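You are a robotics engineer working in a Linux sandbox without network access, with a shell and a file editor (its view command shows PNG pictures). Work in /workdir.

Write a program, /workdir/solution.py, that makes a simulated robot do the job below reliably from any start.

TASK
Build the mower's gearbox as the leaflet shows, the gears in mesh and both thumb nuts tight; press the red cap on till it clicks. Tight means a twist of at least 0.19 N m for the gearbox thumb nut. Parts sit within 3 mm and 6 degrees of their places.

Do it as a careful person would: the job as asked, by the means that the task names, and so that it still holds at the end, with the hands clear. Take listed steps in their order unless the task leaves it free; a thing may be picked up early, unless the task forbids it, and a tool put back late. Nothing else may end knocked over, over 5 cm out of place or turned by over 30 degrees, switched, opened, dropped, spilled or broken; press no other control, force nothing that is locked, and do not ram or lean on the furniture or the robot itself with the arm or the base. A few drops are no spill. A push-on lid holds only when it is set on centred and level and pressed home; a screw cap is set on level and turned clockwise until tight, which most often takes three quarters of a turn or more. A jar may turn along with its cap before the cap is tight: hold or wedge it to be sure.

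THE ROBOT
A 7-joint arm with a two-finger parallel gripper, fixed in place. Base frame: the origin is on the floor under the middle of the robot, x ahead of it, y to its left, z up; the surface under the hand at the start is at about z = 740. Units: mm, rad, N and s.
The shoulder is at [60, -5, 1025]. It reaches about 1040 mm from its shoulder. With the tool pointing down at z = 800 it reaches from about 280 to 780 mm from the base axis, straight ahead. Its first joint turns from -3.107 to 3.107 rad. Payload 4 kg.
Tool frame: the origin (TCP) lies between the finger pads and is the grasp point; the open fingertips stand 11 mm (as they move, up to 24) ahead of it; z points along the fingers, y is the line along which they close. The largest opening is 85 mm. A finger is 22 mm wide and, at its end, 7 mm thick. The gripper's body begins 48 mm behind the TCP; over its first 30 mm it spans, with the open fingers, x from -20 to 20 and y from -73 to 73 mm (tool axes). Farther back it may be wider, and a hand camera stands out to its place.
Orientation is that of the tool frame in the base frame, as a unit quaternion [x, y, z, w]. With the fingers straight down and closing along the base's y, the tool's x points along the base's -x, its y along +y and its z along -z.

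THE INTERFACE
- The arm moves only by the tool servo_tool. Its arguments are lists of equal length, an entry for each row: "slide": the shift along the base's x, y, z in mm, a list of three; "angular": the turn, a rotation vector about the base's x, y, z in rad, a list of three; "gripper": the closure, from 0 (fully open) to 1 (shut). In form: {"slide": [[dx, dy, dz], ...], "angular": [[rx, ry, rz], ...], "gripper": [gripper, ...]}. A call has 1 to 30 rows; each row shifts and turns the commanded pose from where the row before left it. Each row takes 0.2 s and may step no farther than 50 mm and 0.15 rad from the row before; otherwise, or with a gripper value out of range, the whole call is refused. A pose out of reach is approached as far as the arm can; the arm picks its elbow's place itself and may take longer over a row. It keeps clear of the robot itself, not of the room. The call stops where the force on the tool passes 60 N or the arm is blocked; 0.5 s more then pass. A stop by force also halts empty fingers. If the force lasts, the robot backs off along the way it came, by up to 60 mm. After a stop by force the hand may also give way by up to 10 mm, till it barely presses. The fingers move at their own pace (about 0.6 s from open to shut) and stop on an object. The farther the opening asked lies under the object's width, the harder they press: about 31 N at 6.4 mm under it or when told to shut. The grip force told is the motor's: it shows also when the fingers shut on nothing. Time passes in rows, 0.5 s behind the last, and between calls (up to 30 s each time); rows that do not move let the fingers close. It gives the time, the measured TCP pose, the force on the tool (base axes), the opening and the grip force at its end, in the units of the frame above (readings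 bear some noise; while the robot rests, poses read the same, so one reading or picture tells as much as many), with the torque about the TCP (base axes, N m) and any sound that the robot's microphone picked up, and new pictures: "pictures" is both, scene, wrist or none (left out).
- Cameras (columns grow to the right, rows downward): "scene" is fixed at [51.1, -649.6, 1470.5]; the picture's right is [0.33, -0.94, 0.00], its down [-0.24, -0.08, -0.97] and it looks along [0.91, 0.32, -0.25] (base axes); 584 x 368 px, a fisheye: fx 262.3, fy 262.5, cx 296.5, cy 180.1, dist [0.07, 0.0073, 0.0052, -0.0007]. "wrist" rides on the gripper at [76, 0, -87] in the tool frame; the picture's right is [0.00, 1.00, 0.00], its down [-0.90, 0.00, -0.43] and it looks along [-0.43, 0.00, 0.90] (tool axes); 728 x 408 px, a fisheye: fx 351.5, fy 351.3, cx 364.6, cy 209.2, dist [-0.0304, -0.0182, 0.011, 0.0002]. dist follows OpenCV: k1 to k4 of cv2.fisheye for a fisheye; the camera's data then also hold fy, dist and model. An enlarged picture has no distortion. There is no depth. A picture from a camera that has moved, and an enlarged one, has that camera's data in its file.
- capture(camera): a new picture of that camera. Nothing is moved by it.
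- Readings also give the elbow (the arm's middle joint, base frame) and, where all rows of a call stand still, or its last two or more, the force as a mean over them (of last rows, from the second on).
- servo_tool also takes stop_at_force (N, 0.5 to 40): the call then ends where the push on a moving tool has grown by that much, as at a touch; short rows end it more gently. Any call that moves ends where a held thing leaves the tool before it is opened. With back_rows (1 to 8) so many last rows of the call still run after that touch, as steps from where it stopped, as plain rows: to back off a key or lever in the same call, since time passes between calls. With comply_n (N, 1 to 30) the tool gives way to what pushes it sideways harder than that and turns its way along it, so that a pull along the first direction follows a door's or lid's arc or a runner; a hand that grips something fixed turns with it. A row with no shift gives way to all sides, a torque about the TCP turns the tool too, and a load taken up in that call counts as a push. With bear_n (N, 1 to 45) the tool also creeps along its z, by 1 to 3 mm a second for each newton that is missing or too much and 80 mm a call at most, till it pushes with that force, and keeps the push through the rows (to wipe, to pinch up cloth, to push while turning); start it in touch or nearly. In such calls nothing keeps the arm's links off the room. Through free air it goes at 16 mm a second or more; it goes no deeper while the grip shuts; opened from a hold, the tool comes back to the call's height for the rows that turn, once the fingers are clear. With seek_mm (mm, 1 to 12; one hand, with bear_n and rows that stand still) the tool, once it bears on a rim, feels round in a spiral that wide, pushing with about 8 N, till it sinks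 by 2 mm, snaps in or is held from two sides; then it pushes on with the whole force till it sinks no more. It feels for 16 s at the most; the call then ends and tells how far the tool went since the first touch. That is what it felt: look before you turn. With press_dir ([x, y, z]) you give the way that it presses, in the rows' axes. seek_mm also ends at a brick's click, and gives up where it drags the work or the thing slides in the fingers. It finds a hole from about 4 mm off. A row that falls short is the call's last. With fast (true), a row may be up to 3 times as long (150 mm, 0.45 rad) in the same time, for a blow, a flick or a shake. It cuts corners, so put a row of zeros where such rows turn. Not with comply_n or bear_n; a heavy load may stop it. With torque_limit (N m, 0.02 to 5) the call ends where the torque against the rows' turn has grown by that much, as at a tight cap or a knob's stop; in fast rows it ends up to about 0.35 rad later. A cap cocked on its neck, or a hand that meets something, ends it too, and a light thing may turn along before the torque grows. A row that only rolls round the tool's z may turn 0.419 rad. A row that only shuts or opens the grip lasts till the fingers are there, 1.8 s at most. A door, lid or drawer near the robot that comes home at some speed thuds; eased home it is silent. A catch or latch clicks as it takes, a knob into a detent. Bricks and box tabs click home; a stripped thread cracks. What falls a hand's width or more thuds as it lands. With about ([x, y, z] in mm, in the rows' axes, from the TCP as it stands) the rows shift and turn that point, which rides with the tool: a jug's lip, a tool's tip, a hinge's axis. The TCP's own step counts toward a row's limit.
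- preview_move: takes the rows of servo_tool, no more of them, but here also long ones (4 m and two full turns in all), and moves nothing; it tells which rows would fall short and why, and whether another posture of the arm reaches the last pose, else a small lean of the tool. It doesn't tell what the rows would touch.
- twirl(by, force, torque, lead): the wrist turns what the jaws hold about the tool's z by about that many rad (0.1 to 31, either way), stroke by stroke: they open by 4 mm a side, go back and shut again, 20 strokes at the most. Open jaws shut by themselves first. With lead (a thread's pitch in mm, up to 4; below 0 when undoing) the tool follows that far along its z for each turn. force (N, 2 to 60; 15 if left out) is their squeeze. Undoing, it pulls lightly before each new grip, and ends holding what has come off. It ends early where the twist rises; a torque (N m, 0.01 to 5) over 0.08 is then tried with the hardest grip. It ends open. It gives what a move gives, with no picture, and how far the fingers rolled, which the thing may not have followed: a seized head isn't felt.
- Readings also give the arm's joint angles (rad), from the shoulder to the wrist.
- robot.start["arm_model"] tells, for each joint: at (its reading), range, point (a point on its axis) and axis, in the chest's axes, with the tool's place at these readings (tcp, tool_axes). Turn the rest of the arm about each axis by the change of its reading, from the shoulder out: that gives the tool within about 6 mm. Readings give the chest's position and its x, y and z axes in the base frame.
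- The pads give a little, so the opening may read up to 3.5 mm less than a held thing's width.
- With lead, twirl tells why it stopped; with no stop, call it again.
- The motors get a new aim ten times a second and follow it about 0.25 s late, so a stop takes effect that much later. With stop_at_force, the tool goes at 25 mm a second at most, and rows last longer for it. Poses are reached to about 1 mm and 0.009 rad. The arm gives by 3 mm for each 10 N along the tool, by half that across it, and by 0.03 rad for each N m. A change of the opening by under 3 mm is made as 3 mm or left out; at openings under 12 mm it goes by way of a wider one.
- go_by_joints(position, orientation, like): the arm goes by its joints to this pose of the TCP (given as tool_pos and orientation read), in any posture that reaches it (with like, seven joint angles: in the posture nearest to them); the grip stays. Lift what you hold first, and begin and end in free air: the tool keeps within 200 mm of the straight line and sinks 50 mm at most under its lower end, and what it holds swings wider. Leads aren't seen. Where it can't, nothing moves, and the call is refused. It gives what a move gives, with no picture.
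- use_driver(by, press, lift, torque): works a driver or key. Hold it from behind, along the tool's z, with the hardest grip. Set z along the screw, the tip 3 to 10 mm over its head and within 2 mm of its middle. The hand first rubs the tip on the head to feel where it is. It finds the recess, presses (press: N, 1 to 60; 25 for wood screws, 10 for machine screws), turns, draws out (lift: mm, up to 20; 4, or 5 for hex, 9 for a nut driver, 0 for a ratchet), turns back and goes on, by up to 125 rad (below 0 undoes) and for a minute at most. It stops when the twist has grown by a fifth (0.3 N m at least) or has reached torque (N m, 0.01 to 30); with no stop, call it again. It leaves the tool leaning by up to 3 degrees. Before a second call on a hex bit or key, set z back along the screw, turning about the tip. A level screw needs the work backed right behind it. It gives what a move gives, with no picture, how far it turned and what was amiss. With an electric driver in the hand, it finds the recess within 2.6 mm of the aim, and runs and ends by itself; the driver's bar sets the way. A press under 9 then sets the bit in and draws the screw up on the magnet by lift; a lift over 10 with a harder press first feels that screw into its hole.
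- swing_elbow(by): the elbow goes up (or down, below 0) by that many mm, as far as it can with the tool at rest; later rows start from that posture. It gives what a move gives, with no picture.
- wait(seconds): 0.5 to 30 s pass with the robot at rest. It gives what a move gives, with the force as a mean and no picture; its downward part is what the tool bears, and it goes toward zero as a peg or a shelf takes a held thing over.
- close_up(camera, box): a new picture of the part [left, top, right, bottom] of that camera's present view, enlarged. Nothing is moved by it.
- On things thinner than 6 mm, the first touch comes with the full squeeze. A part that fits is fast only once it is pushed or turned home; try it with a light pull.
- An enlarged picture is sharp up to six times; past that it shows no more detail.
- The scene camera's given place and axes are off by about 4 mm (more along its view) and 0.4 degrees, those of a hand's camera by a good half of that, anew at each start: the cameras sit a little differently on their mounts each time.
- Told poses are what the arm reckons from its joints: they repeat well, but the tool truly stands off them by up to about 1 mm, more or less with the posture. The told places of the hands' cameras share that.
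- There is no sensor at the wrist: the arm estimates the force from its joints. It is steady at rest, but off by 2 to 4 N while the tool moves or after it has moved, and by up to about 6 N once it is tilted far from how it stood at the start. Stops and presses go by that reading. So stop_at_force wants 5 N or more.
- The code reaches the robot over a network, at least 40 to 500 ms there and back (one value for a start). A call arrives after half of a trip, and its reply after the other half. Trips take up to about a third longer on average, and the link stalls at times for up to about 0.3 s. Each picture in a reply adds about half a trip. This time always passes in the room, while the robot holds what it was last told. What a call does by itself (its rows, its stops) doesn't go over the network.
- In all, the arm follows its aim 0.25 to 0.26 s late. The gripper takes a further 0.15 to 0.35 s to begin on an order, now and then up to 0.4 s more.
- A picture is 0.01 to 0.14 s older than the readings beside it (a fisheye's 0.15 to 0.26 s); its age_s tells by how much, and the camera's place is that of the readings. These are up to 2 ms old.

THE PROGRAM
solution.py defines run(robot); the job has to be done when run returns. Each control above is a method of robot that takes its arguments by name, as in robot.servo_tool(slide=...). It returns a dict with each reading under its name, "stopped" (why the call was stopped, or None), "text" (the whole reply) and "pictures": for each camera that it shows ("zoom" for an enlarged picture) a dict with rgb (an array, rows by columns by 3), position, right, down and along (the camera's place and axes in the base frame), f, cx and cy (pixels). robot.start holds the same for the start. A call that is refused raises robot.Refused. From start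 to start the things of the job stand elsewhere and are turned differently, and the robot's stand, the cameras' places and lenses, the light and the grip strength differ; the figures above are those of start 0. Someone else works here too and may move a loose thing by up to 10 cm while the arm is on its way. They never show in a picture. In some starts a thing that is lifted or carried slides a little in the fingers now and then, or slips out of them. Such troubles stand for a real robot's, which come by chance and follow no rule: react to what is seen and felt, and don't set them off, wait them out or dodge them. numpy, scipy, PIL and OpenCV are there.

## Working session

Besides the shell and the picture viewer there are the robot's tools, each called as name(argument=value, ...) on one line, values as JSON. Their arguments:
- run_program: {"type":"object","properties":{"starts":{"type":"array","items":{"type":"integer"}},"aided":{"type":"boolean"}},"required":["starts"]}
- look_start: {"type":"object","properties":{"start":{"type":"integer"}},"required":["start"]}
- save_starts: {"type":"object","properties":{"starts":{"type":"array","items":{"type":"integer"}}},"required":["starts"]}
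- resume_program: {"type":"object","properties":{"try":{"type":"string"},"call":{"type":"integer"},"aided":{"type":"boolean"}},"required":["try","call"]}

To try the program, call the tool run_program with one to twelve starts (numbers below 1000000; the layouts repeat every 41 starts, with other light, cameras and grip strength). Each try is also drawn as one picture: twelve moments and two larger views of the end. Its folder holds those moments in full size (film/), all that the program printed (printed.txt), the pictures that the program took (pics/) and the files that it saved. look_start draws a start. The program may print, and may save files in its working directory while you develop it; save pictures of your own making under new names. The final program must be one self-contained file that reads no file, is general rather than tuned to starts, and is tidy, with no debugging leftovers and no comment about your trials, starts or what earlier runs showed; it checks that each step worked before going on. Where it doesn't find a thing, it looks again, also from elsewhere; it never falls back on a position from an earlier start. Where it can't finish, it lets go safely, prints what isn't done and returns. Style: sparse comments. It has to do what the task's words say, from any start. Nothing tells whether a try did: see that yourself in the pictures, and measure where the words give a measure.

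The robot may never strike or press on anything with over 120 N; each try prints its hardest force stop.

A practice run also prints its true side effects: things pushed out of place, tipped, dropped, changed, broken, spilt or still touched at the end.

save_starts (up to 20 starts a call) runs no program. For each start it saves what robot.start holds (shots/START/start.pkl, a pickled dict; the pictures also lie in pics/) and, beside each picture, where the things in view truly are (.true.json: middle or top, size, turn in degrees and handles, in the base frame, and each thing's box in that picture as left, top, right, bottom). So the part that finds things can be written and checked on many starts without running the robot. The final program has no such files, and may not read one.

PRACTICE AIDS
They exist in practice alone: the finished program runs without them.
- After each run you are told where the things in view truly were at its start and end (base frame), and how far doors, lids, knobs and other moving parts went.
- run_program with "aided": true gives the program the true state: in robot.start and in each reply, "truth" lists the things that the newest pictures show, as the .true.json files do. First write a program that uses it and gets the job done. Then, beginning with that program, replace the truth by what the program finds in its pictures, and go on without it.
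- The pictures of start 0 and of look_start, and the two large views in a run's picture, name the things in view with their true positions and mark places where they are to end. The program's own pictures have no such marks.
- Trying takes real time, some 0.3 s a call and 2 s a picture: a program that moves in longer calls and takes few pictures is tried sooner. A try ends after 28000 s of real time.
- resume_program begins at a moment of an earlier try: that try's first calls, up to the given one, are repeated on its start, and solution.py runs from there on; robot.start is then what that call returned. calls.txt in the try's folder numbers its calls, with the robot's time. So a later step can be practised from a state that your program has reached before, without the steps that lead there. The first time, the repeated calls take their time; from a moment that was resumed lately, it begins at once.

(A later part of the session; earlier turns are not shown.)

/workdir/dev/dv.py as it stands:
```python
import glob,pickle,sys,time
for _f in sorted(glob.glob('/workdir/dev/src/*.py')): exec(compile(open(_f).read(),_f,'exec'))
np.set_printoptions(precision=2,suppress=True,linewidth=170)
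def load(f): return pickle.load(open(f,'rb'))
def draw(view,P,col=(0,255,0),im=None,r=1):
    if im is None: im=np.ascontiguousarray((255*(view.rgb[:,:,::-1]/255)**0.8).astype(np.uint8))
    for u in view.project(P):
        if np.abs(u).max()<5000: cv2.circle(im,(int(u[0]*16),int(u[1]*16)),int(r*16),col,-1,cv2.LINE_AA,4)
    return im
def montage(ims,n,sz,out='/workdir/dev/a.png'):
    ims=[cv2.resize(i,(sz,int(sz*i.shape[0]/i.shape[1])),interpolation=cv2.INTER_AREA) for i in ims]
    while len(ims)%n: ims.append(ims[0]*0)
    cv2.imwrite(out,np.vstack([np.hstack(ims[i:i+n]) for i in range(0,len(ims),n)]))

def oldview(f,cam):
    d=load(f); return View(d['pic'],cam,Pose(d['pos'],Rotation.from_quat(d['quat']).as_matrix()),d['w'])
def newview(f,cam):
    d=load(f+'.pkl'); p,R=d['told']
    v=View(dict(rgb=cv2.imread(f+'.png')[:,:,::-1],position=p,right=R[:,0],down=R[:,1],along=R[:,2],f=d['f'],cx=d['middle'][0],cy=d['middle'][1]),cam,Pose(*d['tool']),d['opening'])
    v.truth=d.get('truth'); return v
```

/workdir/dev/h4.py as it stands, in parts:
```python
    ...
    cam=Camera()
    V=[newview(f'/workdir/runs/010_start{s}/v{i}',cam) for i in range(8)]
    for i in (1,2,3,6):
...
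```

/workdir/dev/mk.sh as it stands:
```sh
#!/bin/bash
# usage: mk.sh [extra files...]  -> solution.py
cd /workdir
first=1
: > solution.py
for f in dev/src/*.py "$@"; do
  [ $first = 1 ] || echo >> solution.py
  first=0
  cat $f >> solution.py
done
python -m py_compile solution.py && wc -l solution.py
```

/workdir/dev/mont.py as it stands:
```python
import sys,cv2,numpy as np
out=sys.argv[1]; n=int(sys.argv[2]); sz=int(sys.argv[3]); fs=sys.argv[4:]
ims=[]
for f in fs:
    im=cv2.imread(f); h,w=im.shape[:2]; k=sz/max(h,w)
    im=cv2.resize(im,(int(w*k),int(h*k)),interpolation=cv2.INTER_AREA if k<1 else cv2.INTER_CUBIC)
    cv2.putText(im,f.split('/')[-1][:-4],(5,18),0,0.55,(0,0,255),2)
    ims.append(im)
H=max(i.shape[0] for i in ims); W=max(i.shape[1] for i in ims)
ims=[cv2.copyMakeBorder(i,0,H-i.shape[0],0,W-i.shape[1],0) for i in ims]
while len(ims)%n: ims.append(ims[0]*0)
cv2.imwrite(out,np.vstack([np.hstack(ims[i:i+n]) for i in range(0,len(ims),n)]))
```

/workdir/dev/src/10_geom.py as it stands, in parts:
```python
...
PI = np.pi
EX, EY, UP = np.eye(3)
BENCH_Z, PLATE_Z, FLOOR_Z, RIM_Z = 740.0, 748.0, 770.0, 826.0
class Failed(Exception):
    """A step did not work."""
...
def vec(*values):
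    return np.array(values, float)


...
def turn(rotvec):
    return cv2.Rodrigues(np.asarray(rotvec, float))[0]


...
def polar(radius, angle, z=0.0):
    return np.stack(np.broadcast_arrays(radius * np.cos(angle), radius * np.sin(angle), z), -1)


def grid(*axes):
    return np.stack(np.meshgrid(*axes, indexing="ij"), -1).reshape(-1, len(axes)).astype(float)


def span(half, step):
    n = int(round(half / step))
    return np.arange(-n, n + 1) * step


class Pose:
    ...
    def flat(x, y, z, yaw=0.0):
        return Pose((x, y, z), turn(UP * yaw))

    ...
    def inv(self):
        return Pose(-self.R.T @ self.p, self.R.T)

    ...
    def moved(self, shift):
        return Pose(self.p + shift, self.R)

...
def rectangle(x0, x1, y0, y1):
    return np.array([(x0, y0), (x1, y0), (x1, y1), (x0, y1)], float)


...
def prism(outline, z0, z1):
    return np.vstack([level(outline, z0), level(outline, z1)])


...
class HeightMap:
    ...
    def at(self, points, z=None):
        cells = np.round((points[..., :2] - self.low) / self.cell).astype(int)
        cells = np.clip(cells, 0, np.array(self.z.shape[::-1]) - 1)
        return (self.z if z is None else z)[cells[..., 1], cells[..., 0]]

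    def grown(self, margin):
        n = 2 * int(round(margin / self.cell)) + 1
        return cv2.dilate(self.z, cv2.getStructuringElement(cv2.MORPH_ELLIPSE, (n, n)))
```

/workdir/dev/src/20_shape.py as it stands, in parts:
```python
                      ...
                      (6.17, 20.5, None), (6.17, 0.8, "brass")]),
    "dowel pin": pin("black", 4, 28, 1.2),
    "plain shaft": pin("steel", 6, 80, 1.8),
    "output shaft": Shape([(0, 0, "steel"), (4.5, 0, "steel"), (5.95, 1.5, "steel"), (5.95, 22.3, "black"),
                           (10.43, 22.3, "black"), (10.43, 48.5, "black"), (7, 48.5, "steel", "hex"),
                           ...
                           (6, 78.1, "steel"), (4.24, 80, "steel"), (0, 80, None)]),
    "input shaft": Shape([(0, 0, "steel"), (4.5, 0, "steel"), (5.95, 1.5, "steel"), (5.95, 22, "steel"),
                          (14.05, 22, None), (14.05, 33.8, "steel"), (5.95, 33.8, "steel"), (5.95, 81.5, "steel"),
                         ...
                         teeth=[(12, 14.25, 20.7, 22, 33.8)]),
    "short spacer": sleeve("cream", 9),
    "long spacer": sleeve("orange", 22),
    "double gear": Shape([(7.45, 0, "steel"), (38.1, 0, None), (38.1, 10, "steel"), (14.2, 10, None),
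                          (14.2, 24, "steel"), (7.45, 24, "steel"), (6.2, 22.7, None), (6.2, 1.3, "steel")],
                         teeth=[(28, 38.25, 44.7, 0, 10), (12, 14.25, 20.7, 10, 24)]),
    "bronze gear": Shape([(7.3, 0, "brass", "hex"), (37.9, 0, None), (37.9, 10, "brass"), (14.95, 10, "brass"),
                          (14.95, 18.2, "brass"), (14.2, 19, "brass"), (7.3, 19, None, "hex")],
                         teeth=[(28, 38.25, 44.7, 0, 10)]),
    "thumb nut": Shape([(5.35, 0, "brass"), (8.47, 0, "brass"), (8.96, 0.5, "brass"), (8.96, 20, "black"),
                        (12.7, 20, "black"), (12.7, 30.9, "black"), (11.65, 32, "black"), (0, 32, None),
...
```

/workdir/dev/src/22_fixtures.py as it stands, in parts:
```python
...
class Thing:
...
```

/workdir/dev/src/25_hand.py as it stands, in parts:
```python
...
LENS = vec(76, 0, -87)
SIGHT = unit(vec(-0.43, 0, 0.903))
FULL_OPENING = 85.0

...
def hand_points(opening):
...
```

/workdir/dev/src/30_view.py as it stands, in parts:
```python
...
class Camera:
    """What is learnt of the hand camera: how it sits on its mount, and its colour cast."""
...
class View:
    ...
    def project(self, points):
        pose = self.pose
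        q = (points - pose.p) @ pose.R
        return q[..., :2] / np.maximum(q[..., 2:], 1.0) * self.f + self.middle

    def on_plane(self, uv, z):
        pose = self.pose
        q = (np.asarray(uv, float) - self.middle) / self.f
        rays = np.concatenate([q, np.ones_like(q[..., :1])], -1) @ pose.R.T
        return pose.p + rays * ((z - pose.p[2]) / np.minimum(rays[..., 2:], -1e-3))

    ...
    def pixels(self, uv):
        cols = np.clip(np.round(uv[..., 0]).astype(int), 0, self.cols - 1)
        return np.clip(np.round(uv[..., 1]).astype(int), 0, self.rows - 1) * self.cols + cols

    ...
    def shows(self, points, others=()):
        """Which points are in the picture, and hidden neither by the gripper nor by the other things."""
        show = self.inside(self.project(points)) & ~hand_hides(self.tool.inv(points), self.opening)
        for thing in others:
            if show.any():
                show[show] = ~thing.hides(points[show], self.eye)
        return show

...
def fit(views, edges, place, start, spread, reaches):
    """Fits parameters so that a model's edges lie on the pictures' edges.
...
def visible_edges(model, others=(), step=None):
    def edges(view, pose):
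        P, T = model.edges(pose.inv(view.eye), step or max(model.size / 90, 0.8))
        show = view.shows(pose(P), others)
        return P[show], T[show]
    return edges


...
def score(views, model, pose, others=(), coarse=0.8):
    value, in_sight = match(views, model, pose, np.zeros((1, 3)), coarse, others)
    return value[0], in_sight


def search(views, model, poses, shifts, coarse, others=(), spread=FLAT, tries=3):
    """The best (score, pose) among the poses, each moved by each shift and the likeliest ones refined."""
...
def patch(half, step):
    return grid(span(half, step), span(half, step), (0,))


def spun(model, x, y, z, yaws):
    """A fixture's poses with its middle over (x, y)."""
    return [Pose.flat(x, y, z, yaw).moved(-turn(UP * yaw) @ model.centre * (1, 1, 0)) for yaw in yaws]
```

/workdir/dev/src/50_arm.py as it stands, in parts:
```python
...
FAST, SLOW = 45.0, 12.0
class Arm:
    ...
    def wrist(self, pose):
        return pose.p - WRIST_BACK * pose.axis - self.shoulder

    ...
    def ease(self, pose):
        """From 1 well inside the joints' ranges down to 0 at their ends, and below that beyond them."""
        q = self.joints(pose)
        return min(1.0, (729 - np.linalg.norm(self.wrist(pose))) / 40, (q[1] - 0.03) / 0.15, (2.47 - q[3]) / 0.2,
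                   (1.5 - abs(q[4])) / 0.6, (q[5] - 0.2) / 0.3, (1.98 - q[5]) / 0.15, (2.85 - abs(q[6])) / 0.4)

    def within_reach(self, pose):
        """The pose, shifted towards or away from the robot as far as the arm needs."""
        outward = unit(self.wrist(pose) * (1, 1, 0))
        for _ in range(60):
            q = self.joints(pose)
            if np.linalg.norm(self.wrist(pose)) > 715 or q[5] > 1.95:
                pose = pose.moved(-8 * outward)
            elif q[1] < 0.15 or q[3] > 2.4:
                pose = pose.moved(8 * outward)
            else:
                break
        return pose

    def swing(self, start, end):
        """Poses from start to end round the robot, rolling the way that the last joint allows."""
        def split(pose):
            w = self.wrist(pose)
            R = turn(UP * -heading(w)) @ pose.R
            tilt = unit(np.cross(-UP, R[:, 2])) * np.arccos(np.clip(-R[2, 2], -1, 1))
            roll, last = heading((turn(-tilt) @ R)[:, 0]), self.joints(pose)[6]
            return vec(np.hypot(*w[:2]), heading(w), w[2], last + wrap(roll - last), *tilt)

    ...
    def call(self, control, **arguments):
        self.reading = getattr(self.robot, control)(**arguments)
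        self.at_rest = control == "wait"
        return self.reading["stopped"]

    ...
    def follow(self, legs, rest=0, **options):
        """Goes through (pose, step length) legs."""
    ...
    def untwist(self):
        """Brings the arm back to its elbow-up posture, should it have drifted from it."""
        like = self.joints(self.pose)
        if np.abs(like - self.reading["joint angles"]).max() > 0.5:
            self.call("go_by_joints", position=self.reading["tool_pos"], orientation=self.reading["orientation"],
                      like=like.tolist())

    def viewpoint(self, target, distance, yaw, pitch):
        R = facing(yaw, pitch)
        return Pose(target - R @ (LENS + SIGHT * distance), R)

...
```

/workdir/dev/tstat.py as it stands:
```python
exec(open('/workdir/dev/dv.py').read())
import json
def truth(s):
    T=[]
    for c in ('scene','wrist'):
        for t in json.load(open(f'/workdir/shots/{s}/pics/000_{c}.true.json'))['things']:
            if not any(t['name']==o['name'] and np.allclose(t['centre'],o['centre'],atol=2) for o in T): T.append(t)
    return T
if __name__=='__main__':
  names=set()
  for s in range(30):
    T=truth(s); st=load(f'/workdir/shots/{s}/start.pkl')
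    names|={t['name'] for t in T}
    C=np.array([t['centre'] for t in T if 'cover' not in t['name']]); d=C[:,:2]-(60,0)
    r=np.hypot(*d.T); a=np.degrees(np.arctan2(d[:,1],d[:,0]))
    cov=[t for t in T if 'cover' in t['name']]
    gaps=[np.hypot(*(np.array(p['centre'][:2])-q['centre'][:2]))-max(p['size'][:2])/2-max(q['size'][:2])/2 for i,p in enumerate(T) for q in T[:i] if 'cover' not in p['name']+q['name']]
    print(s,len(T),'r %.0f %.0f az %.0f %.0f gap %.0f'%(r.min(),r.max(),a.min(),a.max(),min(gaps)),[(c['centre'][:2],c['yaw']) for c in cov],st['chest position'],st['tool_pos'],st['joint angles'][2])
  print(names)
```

```bash
cd /workdir; cat > dev/h5.py <<'E'
exec(open('/workdir/dev/dv.py').read())
exec(open('/workdir/dev/tstat.py').read().split("if __name__")[0].split('\n',1)[1])
M=MODELS['housing']; ims=[]
for s in (0,21,14):
    cam=Camera()
    V=[newview(f'/workdir/runs/010_start{s}/v{i}',cam) for i in range(8)]
    c=V[2].on_plane(vec(364,480),RIM_Z); yaw={0:-PI/4,21:-PI/4,14:-3*PI/4}[s]
    sc,H=search([V[2],V[6],V[1]],M,spun(M,*c[:2],0,[yaw]),patch(160,4),4)
    print(s,sc,H.p,np.degrees(H.yaw))
    u,v=np.meshgrid(np.arange(-700,900,2.),np.arange(700,-400,-2.)); P=H(np.dstack([u,v,0*u+740])).reshape(-1,3)
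    out=np.zeros((len(P),3),np.uint8); best=np.full(len(P),1e9)
    for w in V:
        ok=w.shows(P); d=np.linalg.norm(P-w.eye,axis=1); ok&=d<best; best[ok]=d[ok]
        out[ok]=w.rgb.reshape(-1,3)[w.pixels(w.project(P[ok]))][:,::-1]
    im=out.reshape(u.shape+(3,)).copy()
    for a in range(-700,900,100): im[::5,(a+700)//2]=(0,255,255); cv2.putText(im,str(a),((a+700)//2,12),0,0.4,(0,0,255))
    for a in range(-300,701,100): im[(700-a)//2,::5]=(0,255,255); cv2.putText(im,str(a),(0,(700-a)//2),0,0.4,(0,0,255))
    ims.append(im)
    print(np.round(H.inv([0,0,0])))
montage(ims,2,800)
E
python dev/h5.py
```

```text
0 0.5575863992277176 [381.47 424.19  -0.  ] -44.97386244645528
[  30. -570.    0.]
21 0.7266563772771573 [416.97 459.16   0.  ] -45.02492659666824
[  30. -620.   -0.]
14 0.6383763928128867 [ 532.22 -415.42    0.  ] -134.68134472083068
[  79. -671.    0.]
```

View /workdir/dev/a.png

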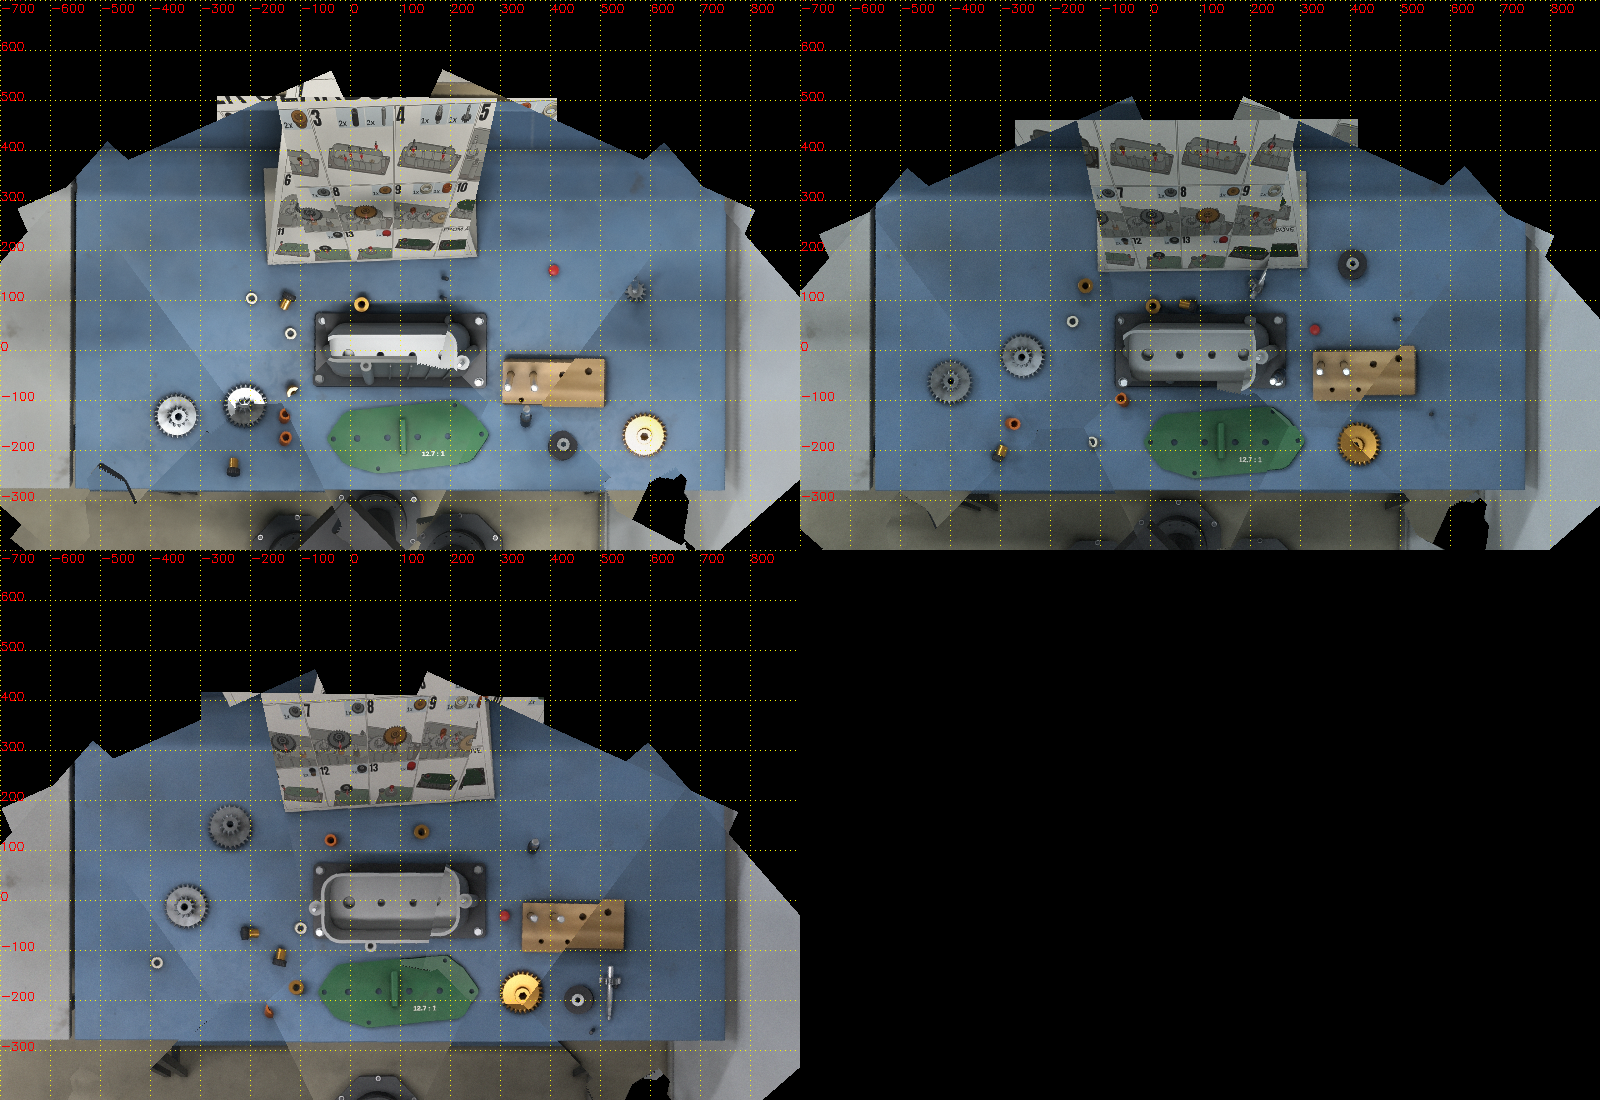

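```bash
cd /workdir; cat > dev/src/55_motion.py <<'E'

class Clearance:
    """Tells how far points stay from the things round a place."""
    MARGINS = (1.0, 2.0, 4.0, 7.0, 11.0)

    def __init__(self, blocks, centre):
        self.map = HeightMap(blocks, centre - 330, centre + 330, 1.0, BENCH_Z)
        self.levels = [self.map.grown(margin) + 0.9 for margin in self.MARGINS]

    def __call__(self, points):
        kept = 0.0
        for margin, heights in zip(self.MARGINS, self.levels):
            if (self.map.at(points, heights) > points[:, 2]).any():
                break
            kept = margin
        return kept


class Pilot:
    """Moves the hand over the things on the bench."""

    def __init__(self, arm, obstacles):
        self.arm, self.obstacles = arm, obstacles

    def rise(self, pose, height):
        heights = np.linspace(pose.p[2], height, int(max(height - pose.p[2], 0) / 30) + 2)[1:]
        return [self.arm.within_reach(pose.moved(UP * max(z - pose.p[2], 0))) for z in heights]

    def travel(self, target, load=np.zeros((0, 3))):
        """Goes up, across and down to the target; load holds points of what is carried, in the tool's axes."""
        arm, start = self.arm, self.arm.pose
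        room = HeightMap(self.obstacles(), arm.shoulder - 1400, arm.shoulder + 1400, 4.0, BENCH_Z)
        tops = room.grown(20) + 18
        points = np.vstack([hand_points(round(arm.opening))[::3], load])

        def intrusion(pose):
            if any(np.linalg.norm((pose.p - end.p)[:2]) < 3 and np.allclose(pose.R, end.R, atol=0.02) for end in (start, target)):
                return 0.0
            P = pose(points)
            return max(0.0, np.max(room.at(P, tops) - P[:, 2]))

        routes = []
        for height in np.arange(min(start.p[2], target.p[2]), max(1130, start.p[2] + 1), 35):
            up, down = self.rise(start, height), self.rise(target, height)
            across = arm.swing(up[-1], down[-1])
            routes.append((sum(map(intrusion, up + across + down)), up, across, down))
            if routes[-1][0] == 0:
                break
        _, up, across, down = min(routes, key=lambda route: route[0])
        stopped = arm.follow([(pose, FAST) for pose in up + across])
        if not stopped:
            arm.untwist()
            legs = [(pose, SLOW if pose.p[2] < target.p[2] + 35 else 2 * SLOW) for pose in down[::-1] + [target]]
            stopped = arm.follow(legs, rest=2)
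        if stopped or np.linalg.norm(arm.pose.p - target.p) > 15:
            raise Failed(f"the hand did not get through ({stopped})")

    def view_from(self, target, distance, radius, yaws=None, slant=0.0, lowest=0.0):
        """Looks at the target from about that far, slanted so much from straight above."""
        arm = self.arm
        clearance = Clearance(self.obstacles(), target)
        if yaws is None:
            yaws = arm.azimuth(target) + vec(0, 0.8, -0.8, 1.6, -1.6, 2.3, -2.3)
        options = []
        for k, yaw in enumerate(yaws):
            for extra in (0, 0.15, -0.15, 0.3, -0.3, 0.45, 0.6, 0.8):
                for farther in (1, 1.25, 1.6):
                    pose = arm.viewpoint(target, distance * farther, yaw, FREE_SIGHT - slant + extra)
                    if arm.ease(pose) > 0.15 and pose.p[2] > lowest:
                        options.append((abs(extra) + 0.02 * k + farther, pose))
        for _, pose in sorted(options, key=lambda option: option[0]):
            if clearance(pose(hand_points(round(arm.opening))) - 20 * UP) > 10:
                self.travel(pose)
                return arm.look(target, radius)
        raise Failed("no place to look from")
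E
python - <<'E'
s=open('dev/src/50_arm.py').read()
s=s.replace('''        return Pose(target - R @ (LENS + SIGHT * distance), R)''','''        return Pose(target - R @ (LENS + turn(EY * -FREE_SIGHT)[:, 2] * distance), R)''')
s=s.replace('''            if np.linalg.norm(self.wrist(pose)) > 715 or q[5] > 1.95:
                pose = pose.moved(-8 * outward)
            elif q[1] < 0.15 or q[3] > 2.4:
                pose = pose.moved(8 * outward)''','''            if np.linalg.norm(self.wrist(pose)) > 728 or q[5] > 1.98:
                pose = pose.moved(-4 * outward)
            elif q[1] < 0.06 or q[3] > 2.47:
                pose = pose.moved(4 * outward)''').replace("for _ in range(60):","for _ in range(90):")
s=s.replace('''        if np.abs(like - self.reading["joint angles"]).max() > 0.5:
''','''        if abs(self.reading["joint angles"][2]) > 0.25:
            self.call("swing_elbow", by=150)
        if np.abs(like - self.reading["joint angles"]).max() > 0.9:
''')
s=s.replace("(2.85 - abs(q[6])) / 0.4","(2.7 - abs(q[6])) / 0.3")
open('dev/src/50_arm.py','w').write(s)
s=open('dev/src/25_hand.py').read()
s=s.replace("FULL_OPENING = 85.0","FREE_SIGHT = 0.25  # a line of sight that passes well clear of the fingers, in rad from the tool's z\nFULL_OPENING = 85.0")
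open('dev/src/25_hand.py','w').write(s)
E
cat > dev/src/60_world.py <<'E'

# ---------------------------------------------------------------- what is on the bench

BENCH = (-550, 750, -280, 420)
STOCK = {"bushing": 2, "dowel pin": 2, "plain shaft": 2, "output shaft": 1, "input shaft": 1, "short spacer": 2,
         "long spacer": 2, "double gear": 2, "bronze gear": 1, "thumb nut": 2, "pulley": 1, "red cap": 1}


class World:
    def __init__(self, arm):
        self.arm = arm
        self.pilot = Pilot(arm, self.obstacles)
        self.housing = None
        self.things = []

    def obstacles(self, without=None):
        blocks = [block for thing in self.things if thing is not without for block in thing.blocks]
        if self.housing:
            left, right, front, back = BENCH
            blocks += [self.housing.pose(prism(rectangle(right + 5, right + 900, front - 600, back), BENCH_Z, 1800)),
                       self.housing.pose(prism(rectangle(left, right, back, back + 100), BENCH_Z, 1000))]
        return blocks

    def find_housing(self):
        arm, model = self.arm, MODELS["housing"]
        for azimuth, radius in [(a, r) for r in (560, 400, 720) for a in (0, 0.75, -0.75, 0.37, -0.37, 1.3, -1.3)]:
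            target = arm.shoulder * (1, 1, 0) + polar(radius, azimuth, RIM_Z)
            view = self.pilot.view_from(target, 430, 260, lowest=1060)
            poses = [pose for d in patch(140, 140) for pose in spun(model, *(target + d)[:2], 0, np.arange(24) * PI / 24)]
            value, pose = search([view], model, poses, patch(70, 10), 10)
            for _ in range(2 if value > 0.15 else 0):
                centre = pose(model.centre)
                view = self.pilot.view_from(vec(*centre[:2], RIM_Z), 430, 190, lowest=1060)
                poses = spun(model, *centre[:2], 0, pose.yaw + grid((0, PI), (-0.05, 0, 0.05)).sum(1))
                value, pose = search([view], model, poses, grid(span(130, 4), span(16, 4), (0,)) @ pose.R.T, 4, tries=6)
                if value > 0.45:
                    self.housing = Thing("housing", pose)
                    self.things.append(self.housing)
                    return
        raise Failed("the housing was not found")

    def overview(self):
        places = grid((-410, -155, 100, 355, 610), (-140, 150), (BENCH_Z,))
        places = np.vstack([places[::2], places[::-2]])
        return [self.pilot.view_from(self.housing.pose(place), 500, 215, lowest=1060) for place in places]

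    def calibrate(self):
        """Learns how the camera sits on its mount, from views of the housing from all sides."""
        housing, camera = self.housing, self.arm.camera
        views = []
        for u, distance, yaw, slant in ((20, 200, PI, 0.2), (100, 330, 0.7 * PI, 0.25), (100, 240, PI / 2, 0.3),
                                        (100, 330, 0.3 * PI, -0.2), (180, 200, 0, 0.2)):
            yaws = housing.pose.yaw + yaw + vec(0, 0.3, -0.3, 0.7, -0.7)
            views.append(self.pilot.view_from(housing.pose((u, 0, 800)), distance, 0.5 * distance, yaws, slant, 880))

        def place(x):
            camera.error = x[3:]
            return Pose.flat(x[0], x[1], 0, x[2])

        start = np.r_[housing.pose.p[:2], housing.pose.yaw, camera.error]
        x, support = fit(views, visible_edges(housing.model), place, start, [10, 10, 0.05, 3, 3, 3, 0.01, 0.01, 0.01],
                         (30, 20, 12, 8, 5, 3, 2, 2))
        housing.pose = place(x)
        if support < 0.4:
            raise Failed("the camera could not be calibrated")
        return views
E
cat > dev/devlib.py <<'E'
import pickle,time
class Rec:
    """wraps robot, keeps truth, logs"""
    def __init__(s,robot): s.r=robot; s.truth=None; s.start=robot.start; s.Refused=robot.Refused
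    def __getattr__(s,k):
        f=getattr(s.r,k)
        def g(**a):
            r=f(**a)
            if isinstance(r,dict) and r.get('truth') is not None and k=='close_up': s.truth=r['truth']
            return r
        return g
_n=[0]
_look=Arm.look
def look(self,target,radius):
    v=_look(self,target,radius); name='v%03d'%_n[0]; _n[0]+=1; v.name=name
    cv2.imwrite(name+'.png',v.rgb[:,:,::-1])
    pickle.dump(dict(told=(v.told.p,v.told.R),f=v.f,middle=v.middle,tool=(v.tool.p,v.tool.R),opening=v.opening,truth=self.robot.truth,error=self.camera.error,cast=self.camera.cast,t=self.reading['time']),open(name+'.pkl','wb'))
    return v
Arm.look=look
np.set_printoptions(precision=2,suppress=True,linewidth=170)
E
cat > dev/c2.py <<'E'
def run(robot):
    arm=Arm(Rec(robot)); w=World(arm)
    w.find_housing()
    n0=_n[0]
    V=w.overview()
    print('j',arm.reading['joint angles'])
    w.things.append(Thing('leaflet',w.housing.pose@Pose.flat(80,140,740)))
    C=w.calibrate()
    print('first',n0,'housing',w.housing.pose.p,np.degrees(w.housing.pose.yaw),'cam',arm.camera.error*[1,1,1,100,100,100],[round(float(score([v],w.housing.model,w.housing.pose)[0]),2) for v in C])
    pickle.dump(dict(n0=n0,H=(w.housing.pose.p,w.housing.pose.R),error=arm.camera.error,truth=robot.start['truth']),open('world.pkl','wb'))
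E
dev/mk.sh dev/devlib.py dev/c2.py
```

```text
1110 solution.py
```

run_program(starts=[6,13], aided=true)

```text
start 6: the program ran to its end; ended at 101 s after 57 calls; force stops 0; side effects: none; picture: runs/011_start6/film.png
truly, at the start (base frame, mm): bronze bushing middle [331.0, 138.0, 751.0], turned 170.0 degrees; plain shaft middle [508.0, -293.0, 788.0], turned -92.0 degrees; dowel pin middle [459.0, -98.0, 762.0], turned -31.0 degrees; bronze bushing middle [383.0, 181.0, 751.0], turned 16.0 degrees; plain shaft middle [507.0, -336.0, 788.0], turned -92.0 degrees; dowel pin middle [398.0, -294.0, 754.0], turned -128.0 degrees; double gear middle [484.0, 200.0, 752.0], turned 91.0 degrees; long spacer middle [273.0, 143.0, 751.0], turned -2.0 degrees; long spacer middle [628.0, 324.0, 751.0], turned 150.0 degrees; double gear middle [345.0, 341.0, 752.0], turned 21.0 degrees; short spacer middle [319.0, 240.0, 744.0], turned 29.0 degrees; input shaft middle [390.0, -424.0, 794.0], turned -104.0 degrees; output shaft middle [568.0, -334.0, 780.0], turned 158.0 degrees; bronze gear middle [321.0, -323.0, 749.0], turned -90.0 degrees; gearbox cover middle [363.0, -96.0, 752.0], turned -89.0 degrees; belt pulley middle [642.0, -377.0, 749.0], turned -103.0 degrees
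truly, at the end (base frame, mm): bronze bushing middle [331.0, 138.0, 751.0], turned 170.0 degrees; plain shaft middle [508.0, -293.0, 788.0], turned -92.0 degrees; bronze bushing middle [383.0, 181.0, 751.0], turned 16.0 degrees; plain shaft middle [507.0, -336.0, 788.0], turned -92.0 degrees; dowel pin middle [398.0, -294.0, 754.0], turned -128.0 degrees; short spacer middle [605.0, -129.0, 744.0], turned 73.0 degrees; double gear middle [484.0, 200.0, 752.0], turned 91.0 degrees; long spacer middle [273.0, 143.0, 751.0], turned -2.0 degrees; long spacer middle [628.0, 324.0, 751.0], turned 150.0 degrees; double gear middle [345.0, 341.0, 752.0], turned 21.0 degrees; short spacer middle [319.0, 240.0, 744.0], turned 29.0 degrees; input shaft middle [390.0, -424.0, 794.0], turned -104.0 degrees; output shaft middle [568.0, -334.0, 780.0], turned 158.0 degrees; bronze gear middle [321.0, -323.0, 749.0], turned -90.0 degrees; gearbox cover middle [363.0, -96.0, 752.0], turned -89.0 degrees; belt pulley middle [642.0, -377.0, 749.0], turned -103.0 degrees
j [0.543, 0.531, -0.154, 0.977, 0.089, 1.237, -0.047]
first 2 housing [520.27  31.09   0.  ] -90.22783875980589 cam [-1.43  0.09 -0.38 -0.63  0.29  0.43] [0.69, 0.73, 0.71, 0.72, 0.68]

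start 13: the program ran to its end; ended at 97 s after 60 calls; force stops 0; side effects: none; picture: runs/011_start13/film.png
truly, at the start (base frame, mm): bronze bushing middle [316.0, 493.0, 751.0], turned -123.0 degrees; plain shaft middle [518.0, -17.0, 788.0], turned -77.0 degrees; dowel pin middle [424.0, 42.0, 754.0], turned 68.0 degrees; bronze bushing middle [416.0, 452.0, 751.0], turned 52.0 degrees; plain shaft middle [527.0, -59.0, 788.0], turned -77.0 degrees; short spacer middle [663.0, 423.0, 744.0], turned 158.0 degrees; double gear middle [617.0, 635.0, 752.0], turned -5.0 degrees; long spacer middle [627.0, 359.0, 751.0], turned -58.0 degrees; long spacer middle [720.0, 529.0, 751.0], turned -9.0 degrees; double gear middle [336.0, 614.0, 752.0], turned -156.0 degrees; short spacer middle [587.0, 544.0, 744.0], turned 158.0 degrees; input shaft middle [399.0, -193.0, 794.0], turned 20.0 degrees; output shaft middle [651.0, -77.0, 780.0], turned 79.0 degrees; bronze gear middle [325.0, -39.0, 749.0], turned 34.0 degrees; gearbox cover middle [335.0, 240.0, 752.0], turned -110.0 degrees; belt pulley middle [764.0, -166.0, 749.0], turned 87.0 degrees
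truly, at the end (base frame, mm): bronze bushing middle [316.0, 493.0, 751.0], turned -123.0 degrees; plain shaft middle [518.0, -17.0, 788.0], turned -77.0 degrees; dowel pin middle [424.0, 42.0, 754.0], turned 68.0 degrees; bronze bushing middle [416.0, 452.0, 751.0], turned 52.0 degrees; plain shaft middle [527.0, -59.0, 788.0], turned -77.0 degrees; dowel pin middle [645.0, 21.0, 754.0], turned 63.0 degrees; short spacer middle [663.0, 423.0, 744.0], turned 158.0 degrees; double gear middle [617.0, 635.0, 752.0], turned -5.0 degrees; long spacer middle [627.0, 359.0, 751.0], turned -58.0 degrees; long spacer middle [720.0, 529.0, 751.0], turned -9.0 degrees; double gear middle [336.0, 614.0, 752.0], turned -156.0 degrees; short spacer middle [587.0, 544.0, 744.0], turned 158.0 degrees; input shaft middle [399.0, -193.0, 794.0], turned 20.0 degrees; output shaft middle [651.0, -77.0, 780.0], turned 79.0 degrees; bronze gear middle [325.0, -39.0, 749.0], turned 34.0 degrees; gearbox cover middle [335.0, 240.0, 752.0], turned -110.0 degrees
j [0.85, 0.73, 0.016, 0.749, -0.019, 1.114, 0.012]
first 2 housing [520.26 280.41   0.  ] -90.15455218039742 cam [ 1.03  2.33 -2.52 -0.02 -0.1   0.27] [0.7, 0.72, 0.71, 0.72, 0.71]
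```

```bash
cd /workdir; cat runs/011_start6/calls.txt | cut -c1-150 | head -30
```

```text
1 5.9 s servo_tool
2 7.6 s servo_tool
3 8.0 s close_up
4 11.4 s servo_tool
5 13.0 s servo_tool
6 13.4 s close_up
7 17.5 s servo_tool
8 18.6 s swing_elbow
9 20.3 s servo_tool
10 20.7 s close_up
11 26.2 s servo_tool
12 27.4 s swing_elbow
13 29.0 s servo_tool
14 29.3 s close_up
15 32.3 s servo_tool
16 34.0 s servo_tool
17 34.3 s close_up
18 37.9 s servo_tool
19 39.1 s swing_elbow
20 40.7 s servo_tool
21 41.0 s close_up
22 44.1 s servo_tool
23 45.7 s swing_elbow
24 47.3 s servo_tool
25 47.7 s close_up
26 50.3 s servo_tool
27 52.0 s servo_tool
28 52.3 s close_up
29 54.8 s servo_tool
30 56.4 s servo_tool
```

run_program(starts=[0,21,14,7,12,3], aided=true)

```text
start 0: the program ran to its end; ended at 102 s after 62 calls; force stops 0; side effects: none; picture: runs/012_start0/film.png
truly, at the start (base frame, mm): bronze bushing middle [242.0, 450.0, 751.0], turned 150.0 degrees; plain shaft middle [580.0, 169.0, 788.0], turned -46.0 degrees; plain shaft middle [610.0, 138.0, 788.0], turned -46.0 degrees; short spacer middle [314.0, 637.0, 744.0], turned -134.0 degrees; double gear middle [43.0, 578.0, 752.0], turned 53.0 degrees; long spacer middle [163.0, 389.0, 751.0], turned -148.0 degrees; long spacer middle [195.0, 422.0, 751.0], turned 145.0 degrees; double gear middle [155.0, 494.0, 752.0], turned -129.0 degrees; short spacer middle [320.0, 534.0, 744.0], turned 179.0 degrees; input shaft middle [860.0, 99.0, 794.0], turned -156.0 degrees; output shaft middle [521.0, 70.0, 780.0], turned -118.0 degrees; bronze gear middle [679.0, -108.0, 749.0], turned -143.0 degrees; gearbox cover middle [341.0, 219.0, 752.0], turned -43.0 degrees; belt pulley middle [545.0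, -11.0, 749.0], turned 128.0 degrees; gearbox thumb nut middle [359.0, 585.0, 752.0], turned -160.0 degrees; gearbox thumb nut middle [53.0, 421.0, 752.0], turned 44.0 degrees
truly, at the end (base frame, mm): bronze bushing middle [242.0, 450.0, 751.0], turned 150.0 degrees; plain shaft middle [580.0, 169.0, 788.0], turned -46.0 degrees; dowel pin middle [585.0, 371.0, 754.0], turned 91.0 degrees; bronze bushing middle [465.0, 474.0, 751.0], turned 40.0 degrees; plain shaft middle [610.0, 138.0, 788.0], turned -46.0 degrees; dowel pin middle [615.0, 396.0, 754.0], turned -89.0 degrees; short spacer middle [314.0, 637.0, 744.0], turned -134.0 degrees; double gear middle [43.0, 578.0, 752.0], turned 53.0 degrees; long spacer middle [163.0, 389.0, 751.0], turned -148.0 degrees; long spacer middle [195.0, 422.0, 751.0], turned 145.0 degrees; double gear middle [155.0, 494.0, 752.0], turned -129.0 degrees; short spacer middle [320.0, 534.0, 744.0], turned 179.0 degrees; input shaft middle [860.0, 99.0, 794.0], turned -156.0 degrees; output shaft middle [521.0, 70.0, 780.0], turned -118.0 degrees; bronze gear middle [679.0, -108.0, 749.0], turned -143.0 degrees; gearbox cover middle [341.0, 219.0, 752.0], turned -43.0 degrees
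j [1.393, 0.796, -0.023, 0.48, 0.016, 1.468, 0.005]
first 3 housing [381.1  423.88   0.  ] -45.17454239689211 cam [-2.52  0.76 -1.76 -0.17  0.32 -0.06] [0.69, 0.73, 0.67, 0.71, 0.67]

start 21: the program ran to its end; ended at 93 s after 63 calls; force stops 0; side effects: none; picture: runs/012_start21/film.png
truly, at the start (base frame, mm): bronze bushing middle [412.0, 644.0, 751.0], turned -40.0 degrees; plain shaft middle [642.0, 201.0, 788.0], turned -45.0 degrees; dowel pin middle [725.0, -28.0, 754.0], turned 163.0 degrees; bronze bushing middle [486.0, 517.0, 751.0], turned 108.0 degrees; plain shaft middle [673.0, 171.0, 788.0], turned -45.0 degrees; short spacer middle [347.0, 612.0, 744.0], turned 6.0 degrees; double gear middle [89.0, 699.0, 752.0], turned 88.0 degrees; long spacer middle [117.0, 556.0, 751.0], turned 100.0 degrees; long spacer middle [307.0, 424.0, 751.0], turned -50.0 degrees; double gear middle [230.0, 633.0, 752.0], turned 43.0 degrees; short spacer middle [207.0, 409.0, 744.0], turned -20.0 degrees; input shaft middle [676.0, 410.0, 773.0], turned -30.0 degrees; output shaft middle [577.0, 243.0, 788.0], turned -166.0 degrees; bronze gear middle [579.0, 32.0, 749.0], turned -141.0 degrees; gearbox cover middle [392.0, 225.0, 752.0], turned -45.0 degrees; belt pulley middle [821.0, 295.0, 749.0], turned -156.0 degrees
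truly, at the end (base frame, mm): bronze bushing middle [412.0, 644.0, 751.0], turned -40.0 degrees; plain shaft middle [642.0, 201.0, 788.0], turned -45.0 degrees; dowel pin middle [725.0, -28.0, 754.0], turned 163.0 degrees; bronze bushing middle [486.0, 517.0, 751.0], turned 108.0 degrees; plain shaft middle [673.0, 171.0, 788.0], turned -45.0 degrees; short spacer middle [347.0, 612.0, 744.0], turned 6.0 degrees; double gear middle [89.0, 699.0, 752.0], turned 88.0 degrees; long spacer middle [117.0, 556.0, 751.0], turned 100.0 degrees; long spacer middle [307.0, 424.0, 751.0], turned -50.0 degrees; double gear middle [230.0, 633.0, 752.0], turned 43.0 degrees; short spacer middle [207.0, 409.0, 744.0], turned -20.0 degrees; input shaft middle [676.0, 410.0, 773.0], turned -30.0 degrees; output shaft middle [577.0, 243.0, 788.0], turned -166.0 degrees; bronze gear middle [579.0, 32.0, 749.0], turned -141.0 degrees; gearbox cover middle [392.0, 225.0, 752.0], turned -45.0 degrees; belt pulley middle [821.0, 295.0, 749.0], turned -156.0 degrees
j [1.381, 0.581, 0.026, 1.016, -0.019, 0.997, 0.012]
first 3 housing [417.44 459.28   0.  ] -45.36886183181029 cam [-0.22 -2.03  0.95 -0.47 -0.1   0.29] [0.7, 0.74, 0.7, 0.73, 0.65]

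start 14: the program ran to its end; ended at 94 s after 66 calls; force stops 0; side effects: none; picture: runs/012_start14/film.png
truly, at the start (base frame, mm): bronze bushing middle [528.0, -609.0, 751.0], turned 75.0 degrees; plain shaft middle [257.0, -650.0, 788.0], turned -136.0 degrees; dowel pin middle [33.0, -673.0, 754.0], turned -52.0 degrees; bronze bushing middle [477.0, -222.0, 751.0], turned 159.0 degrees; plain shaft middle [226.0, -680.0, 788.0], turned -136.0 degrees; dowel pin middle [5.0, -579.0, 754.0], turned 151.0 degrees; short spacer middle [563.0, -306.0, 744.0], turned -39.0 degrees; double gear middle [752.0, -177.0, 752.0], turned 124.0 degrees; long spacer middle [487.0, -144.0, 751.0], turned 153.0 degrees; long spacer middle [638.0, -475.0, 751.0], turned 65.0 degrees; double gear middle [802.0, -349.0, 752.0], turned 155.0 degrees; short spacer middle [715.0, -54.0, 744.0], turned 145.0 degrees; input shaft middle [32.0, -654.0, 755.0], turned -126.0 degrees; output shaft middle [344.0, -742.0, 780.0], turned 132.0 degrees; bronze gear middle [159.0, -531.0, 749.0], turned -40.0 degrees; gearbox cover middle [334.0, -359.0, 752.0], turned -134.0 degrees
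truly, at the end (base frame, mm): bronze bushing middle [528.0, -609.0, 751.0], turned 75.0 degrees; plain shaft middle [257.0, -650.0, 788.0], turned -136.0 degrees; bronze bushing middle [477.0, -222.0, 751.0], turned 159.0 degrees; plain shaft middle [226.0, -680.0, 788.0], turned -136.0 degrees; short spacer middle [563.0, -306.0, 744.0], turned -39.0 degrees; double gear middle [752.0, -177.0, 752.0], turned 124.0 degrees; long spacer middle [487.0, -144.0, 751.0], turned 153.0 degrees; long spacer middle [638.0, -475.0, 751.0], turned 65.0 degrees; double gear middle [802.0, -349.0, 752.0], turned 155.0 degrees; short spacer middle [715.0, -54.0, 744.0], turned 145.0 degrees; input shaft middle [32.0, -654.0, 755.0], turned -126.0 degrees; output shaft middle [344.0, -742.0, 780.0], turned 132.0 degrees; bronze gear middle [159.0, -531.0, 749.0], turned -40.0 degrees; gearbox cover middle [334.0, -359.0, 752.0], turned -134.0 degrees; belt pulley middle [67.0, -602.0, 749.0], turned -69.0 degrees; gearbox thumb nut middle [628.0, -229.0, 752.0], turned -137.0 degrees
j [-0.204, 0.653, 0.134, 0.894, -0.115, 1.051, 0.058]
first 4 housing [ 530.64 -417.04    0.  ] -135.45687386030656 cam [ 0.96 -0.06  1.57 -0.22  0.24  1.25] [0.61, 0.73, 0.71, 0.72, 0.69]

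start 7: the program ran to its end; ended at 100 s after 63 calls; force stops 0; side effects: none; picture: runs/012_start7/film.png
truly, at the start (base frame, mm): bronze bushing middle [579.0, 591.0, 751.0], turned -38.0 degrees; plain shaft middle [691.0, 99.0, 788.0], turned -43.0 degrees; dowel pin middle [652.0, -41.0, 754.0], turned -11.0 degrees; bronze bushing middle [250.0, 397.0, 751.0], turned -140.0 degrees; dowel pin middle [312.0, 117.0, 754.0], turned -147.0 degrees; short spacer middle [340.0, 483.0, 744.0], turned 99.0 degrees; double gear middle [148.0, 592.0, 752.0], turned -148.0 degrees; long spacer middle [37.0, 404.0, 751.0], turned -69.0 degrees; long spacer middle [542.0, 471.0, 751.0], turned 143.0 degrees; double gear middle [103.0, 451.0, 752.0], turned -45.0 degrees; short spacer middle [176.0, 344.0, 744.0], turned 95.0 degrees; input shaft middle [663.0, 197.0, 802.0], turned -177.0 degrees; output shaft middle [643.0, 333.0, 780.0], turned -57.0 degrees; bronze gear middle [551.0, -12.0, 749.0], turned -168.0 degrees; gearbox cover middle [363.0, 211.0, 752.0], turned -41.0 degrees; belt pulley middle [810.0, 140.0, 749.0], turned -42.0 degrees
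truly, at the end (base frame, mm): bronze bushing middle [579.0, 591.0, 751.0], turned -38.0 degrees; plain shaft middle [691.0, 99.0, 788.0], turned -43.0 degrees; dowel pin middle [652.0, -41.0, 754.0], turned -11.0 degrees; bronze bushing middle [250.0, 397.0, 751.0], turned -140.0 degrees; plain shaft middle [722.0, 69.0, 788.0], turned -43.0 degrees; dowel pin middle [312.0, 117.0, 754.0], turned -147.0 degrees; short spacer middle [340.0, 483.0, 744.0], turned 99.0 degrees; double gear middle [148.0, 592.0, 752.0], turned -148.0 degrees; long spacer middle [37.0, 404.0, 751.0], turned -69.0 degrees; long spacer middle [542.0, 471.0, 751.0], turned 143.0 degrees; double gear middle [103.0, 451.0, 752.0], turned -45.0 degrees; short spacer middle [176.0, 344.0, 744.0], turned 95.0 degrees; input shaft middle [663.0, 197.0, 802.0], turned -177.0 degrees; output shaft middle [643.0, 333.0, 780.0], turned -57.0 degrees; bronze gear middle [551.0, -12.0, 749.0], turned -168.0 degrees; gearbox cover middle [363.0, 211.0, 752.0], turned -41.0 degrees
j [1.307, 0.59, 0.024, 0.869, -0.017, 1.285, 0.007]
first 3 housing [452.4  353.65   0.  ] -45.186324435757264 cam [-0.25  0.31  1.98 -0.04 -0.14  0.41] [0.61, 0.69, 0.7, 0.74, 0.68]

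start 12: the program ran to its end; ended at 116 s after 64 calls; force stops 0; side effects: none; picture: runs/012_start12/film.png
truly, at the start (base frame, mm): bronze bushing middle [528.0, -327.0, 751.0], turned -80.0 degrees; plain shaft middle [173.0, -506.0, 788.0], turned -113.0 degrees; dowel pin middle [203.0, -148.0, 754.0], turned -83.0 degrees; bronze bushing middle [349.0, -514.0, 751.0], turned 117.0 degrees; plain shaft middle [156.0, -545.0, 788.0], turned -113.0 degrees; dowel pin middle [276.0, -356.0, 762.0], turned 62.0 degrees; short spacer middle [630.0, -42.0, 744.0], turned -27.0 degrees; double gear middle [717.0, -176.0, 752.0], turned 36.0 degrees; long spacer middle [439.0, -416.0, 751.0], turned -137.0 degrees; long spacer middle [581.0, -55.0, 751.0], turned -100.0 degrees; double gear middle [493.0, -7.0, 752.0], turned 44.0 degrees; short spacer middle [536.0, -178.0, 744.0], turned 53.0 degrees; input shaft middle [307.0, -690.0, 794.0], turned -23.0 degrees; output shaft middle [68.0, -434.0, 780.0], turned -26.0 degrees; bronze gear middle [-81.0, -712.0, 749.0], turned 166.0 degrees; gearbox cover middle [233.0, -262.0, 752.0], turned -135.0 degrees
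truly, at the end (base frame, mm): bronze bushing middle [528.0, -327.0, 751.0], turned -80.0 degrees; plain shaft middle [173.0, -506.0, 788.0], turned -113.0 degrees; dowel pin middle [203.0, -148.0, 754.0], turned -83.0 degrees; bronze bushing middle [349.0, -514.0, 751.0], turned 117.0 degrees; plain shaft middle [156.0, -545.0, 788.0], turned -113.0 degrees; dowel pin middle [276.0, -356.0, 762.0], turned 62.0 degrees; short spacer middle [630.0, -42.0, 744.0], turned -27.0 degrees; double gear middle [717.0, -176.0, 752.0], turned 36.0 degrees; long spacer middle [439.0, -416.0, 751.0], turned -137.0 degrees; long spacer middle [581.0, -55.0, 751.0], turned -100.0 degrees; double gear middle [493.0, -7.0, 752.0], turned 44.0 degrees; input shaft middle [307.0, -690.0, 794.0], turned -23.0 degrees; output shaft middle [68.0, -434.0, 780.0], turned -26.0 degrees; bronze gear middle [-81.0, -712.0, 749.0], turned 166.0 degrees; gearbox cover middle [233.0, -262.0, 752.0], turned -135.0 degrees; belt pulley middle [331.0, -590.0, 749.0], turned 37.0 degrees
j [-0.271, 0.583, -0.22, 0.894, 0.148, 1.278, -0.073]
first 4 housing [ 423.64 -312.82    0.  ] -135.07637681923498 cam [ 1.15 -0.62  2.89 -0.42 -0.32  0.42] [0.64, 0.72, 0.72, 0.69, 0.7]

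start 3: the program ran to its end; ended at 106 s after 69 calls; force stops 0; side effects: none; picture: runs/012_start3/film.png
truly, at the start (base frame, mm): bronze bushing middle [265.0, 641.0, 751.0], turned 79.0 degrees; plain shaft middle [634.0, 274.0, 788.0], turned -45.0 degrees; dowel pin middle [555.0, 265.0, 754.0], turned 32.0 degrees; bronze bushing middle [419.0, 679.0, 751.0], turned -179.0 degrees; plain shaft middle [665.0, 244.0, 788.0], turned -45.0 degrees; dowel pin middle [595.0, 91.0, 754.0], turned -22.0 degrees; short spacer middle [259.0, 541.0, 744.0], turned -99.0 degrees; double gear middle [398.0, 822.0, 752.0], turned 163.0 degrees; long spacer middle [99.0, 626.0, 751.0], turned 122.0 degrees; long spacer middle [191.0, 582.0, 751.0], turned 41.0 degrees; double gear middle [38.0, 718.0, 752.0], turned 168.0 degrees; short spacer middle [463.0, 729.0, 744.0], turned -23.0 degrees; input shaft middle [694.0, 324.0, 794.0], turned 116.0 degrees; output shaft middle [708.0, 41.0, 780.0], turned 152.0 degrees; bronze gear middle [503.0, 167.0, 749.0], turned -33.0 degrees; gearbox cover middle [355.0, 351.0, 752.0], turned -44.0 degrees
truly, at the end (base frame, mm): bronze bushing middle [265.0, 641.0, 751.0], turned 79.0 degrees; plain shaft middle [634.0, 274.0, 788.0], turned -45.0 degrees; dowel pin middle [555.0, 265.0, 754.0], turned 32.0 degrees; bronze bushing middle [419.0, 679.0, 751.0], turned -179.0 degrees; plain shaft middle [665.0, 244.0, 788.0], turned -45.0 degrees; dowel pin middle [595.0, 91.0, 754.0], turned -22.0 degrees; short spacer middle [259.0, 541.0, 744.0], turned -99.0 degrees; double gear middle [398.0, 822.0, 752.0], turned 163.0 degrees; long spacer middle [99.0, 626.0, 751.0], turned 122.0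 degrees; long spacer middle [191.0, 582.0, 751.0], turned 41.0 degrees; double gear middle [38.0, 718.0, 752.0], turned 168.0 degrees; short spacer middle [463.0, 729.0, 744.0], turned -23.0 degrees; input shaft middle [694.0, 324.0, 794.0], turned 116.0 degrees; output shaft middle [708.0, 41.0, 780.0], turned 152.0 degrees; bronze gear middle [503.0, 167.0, 749.0], turned -33.0 degrees; gearbox cover middle [355.0, 351.0, 752.0], turned -44.0 degrees
j [1.379, 0.819, -0.009, 0.572, 0.002, 1.204, 0.005]
first 5 housing [418.13 530.56   0.  ] -45.40094367582011 cam [ 1.77 -0.95  0.1  -0.23 -0.07  0.38] [0.57, 0.71, 0.71, 0.69, 0.68]
```

```bash
cd /workdir; python dev/mont.py dev/a.png 5 380 runs/011_start6/v00[2-9].png runs/011_start6/v01*.png
```

```text
(no output)
```

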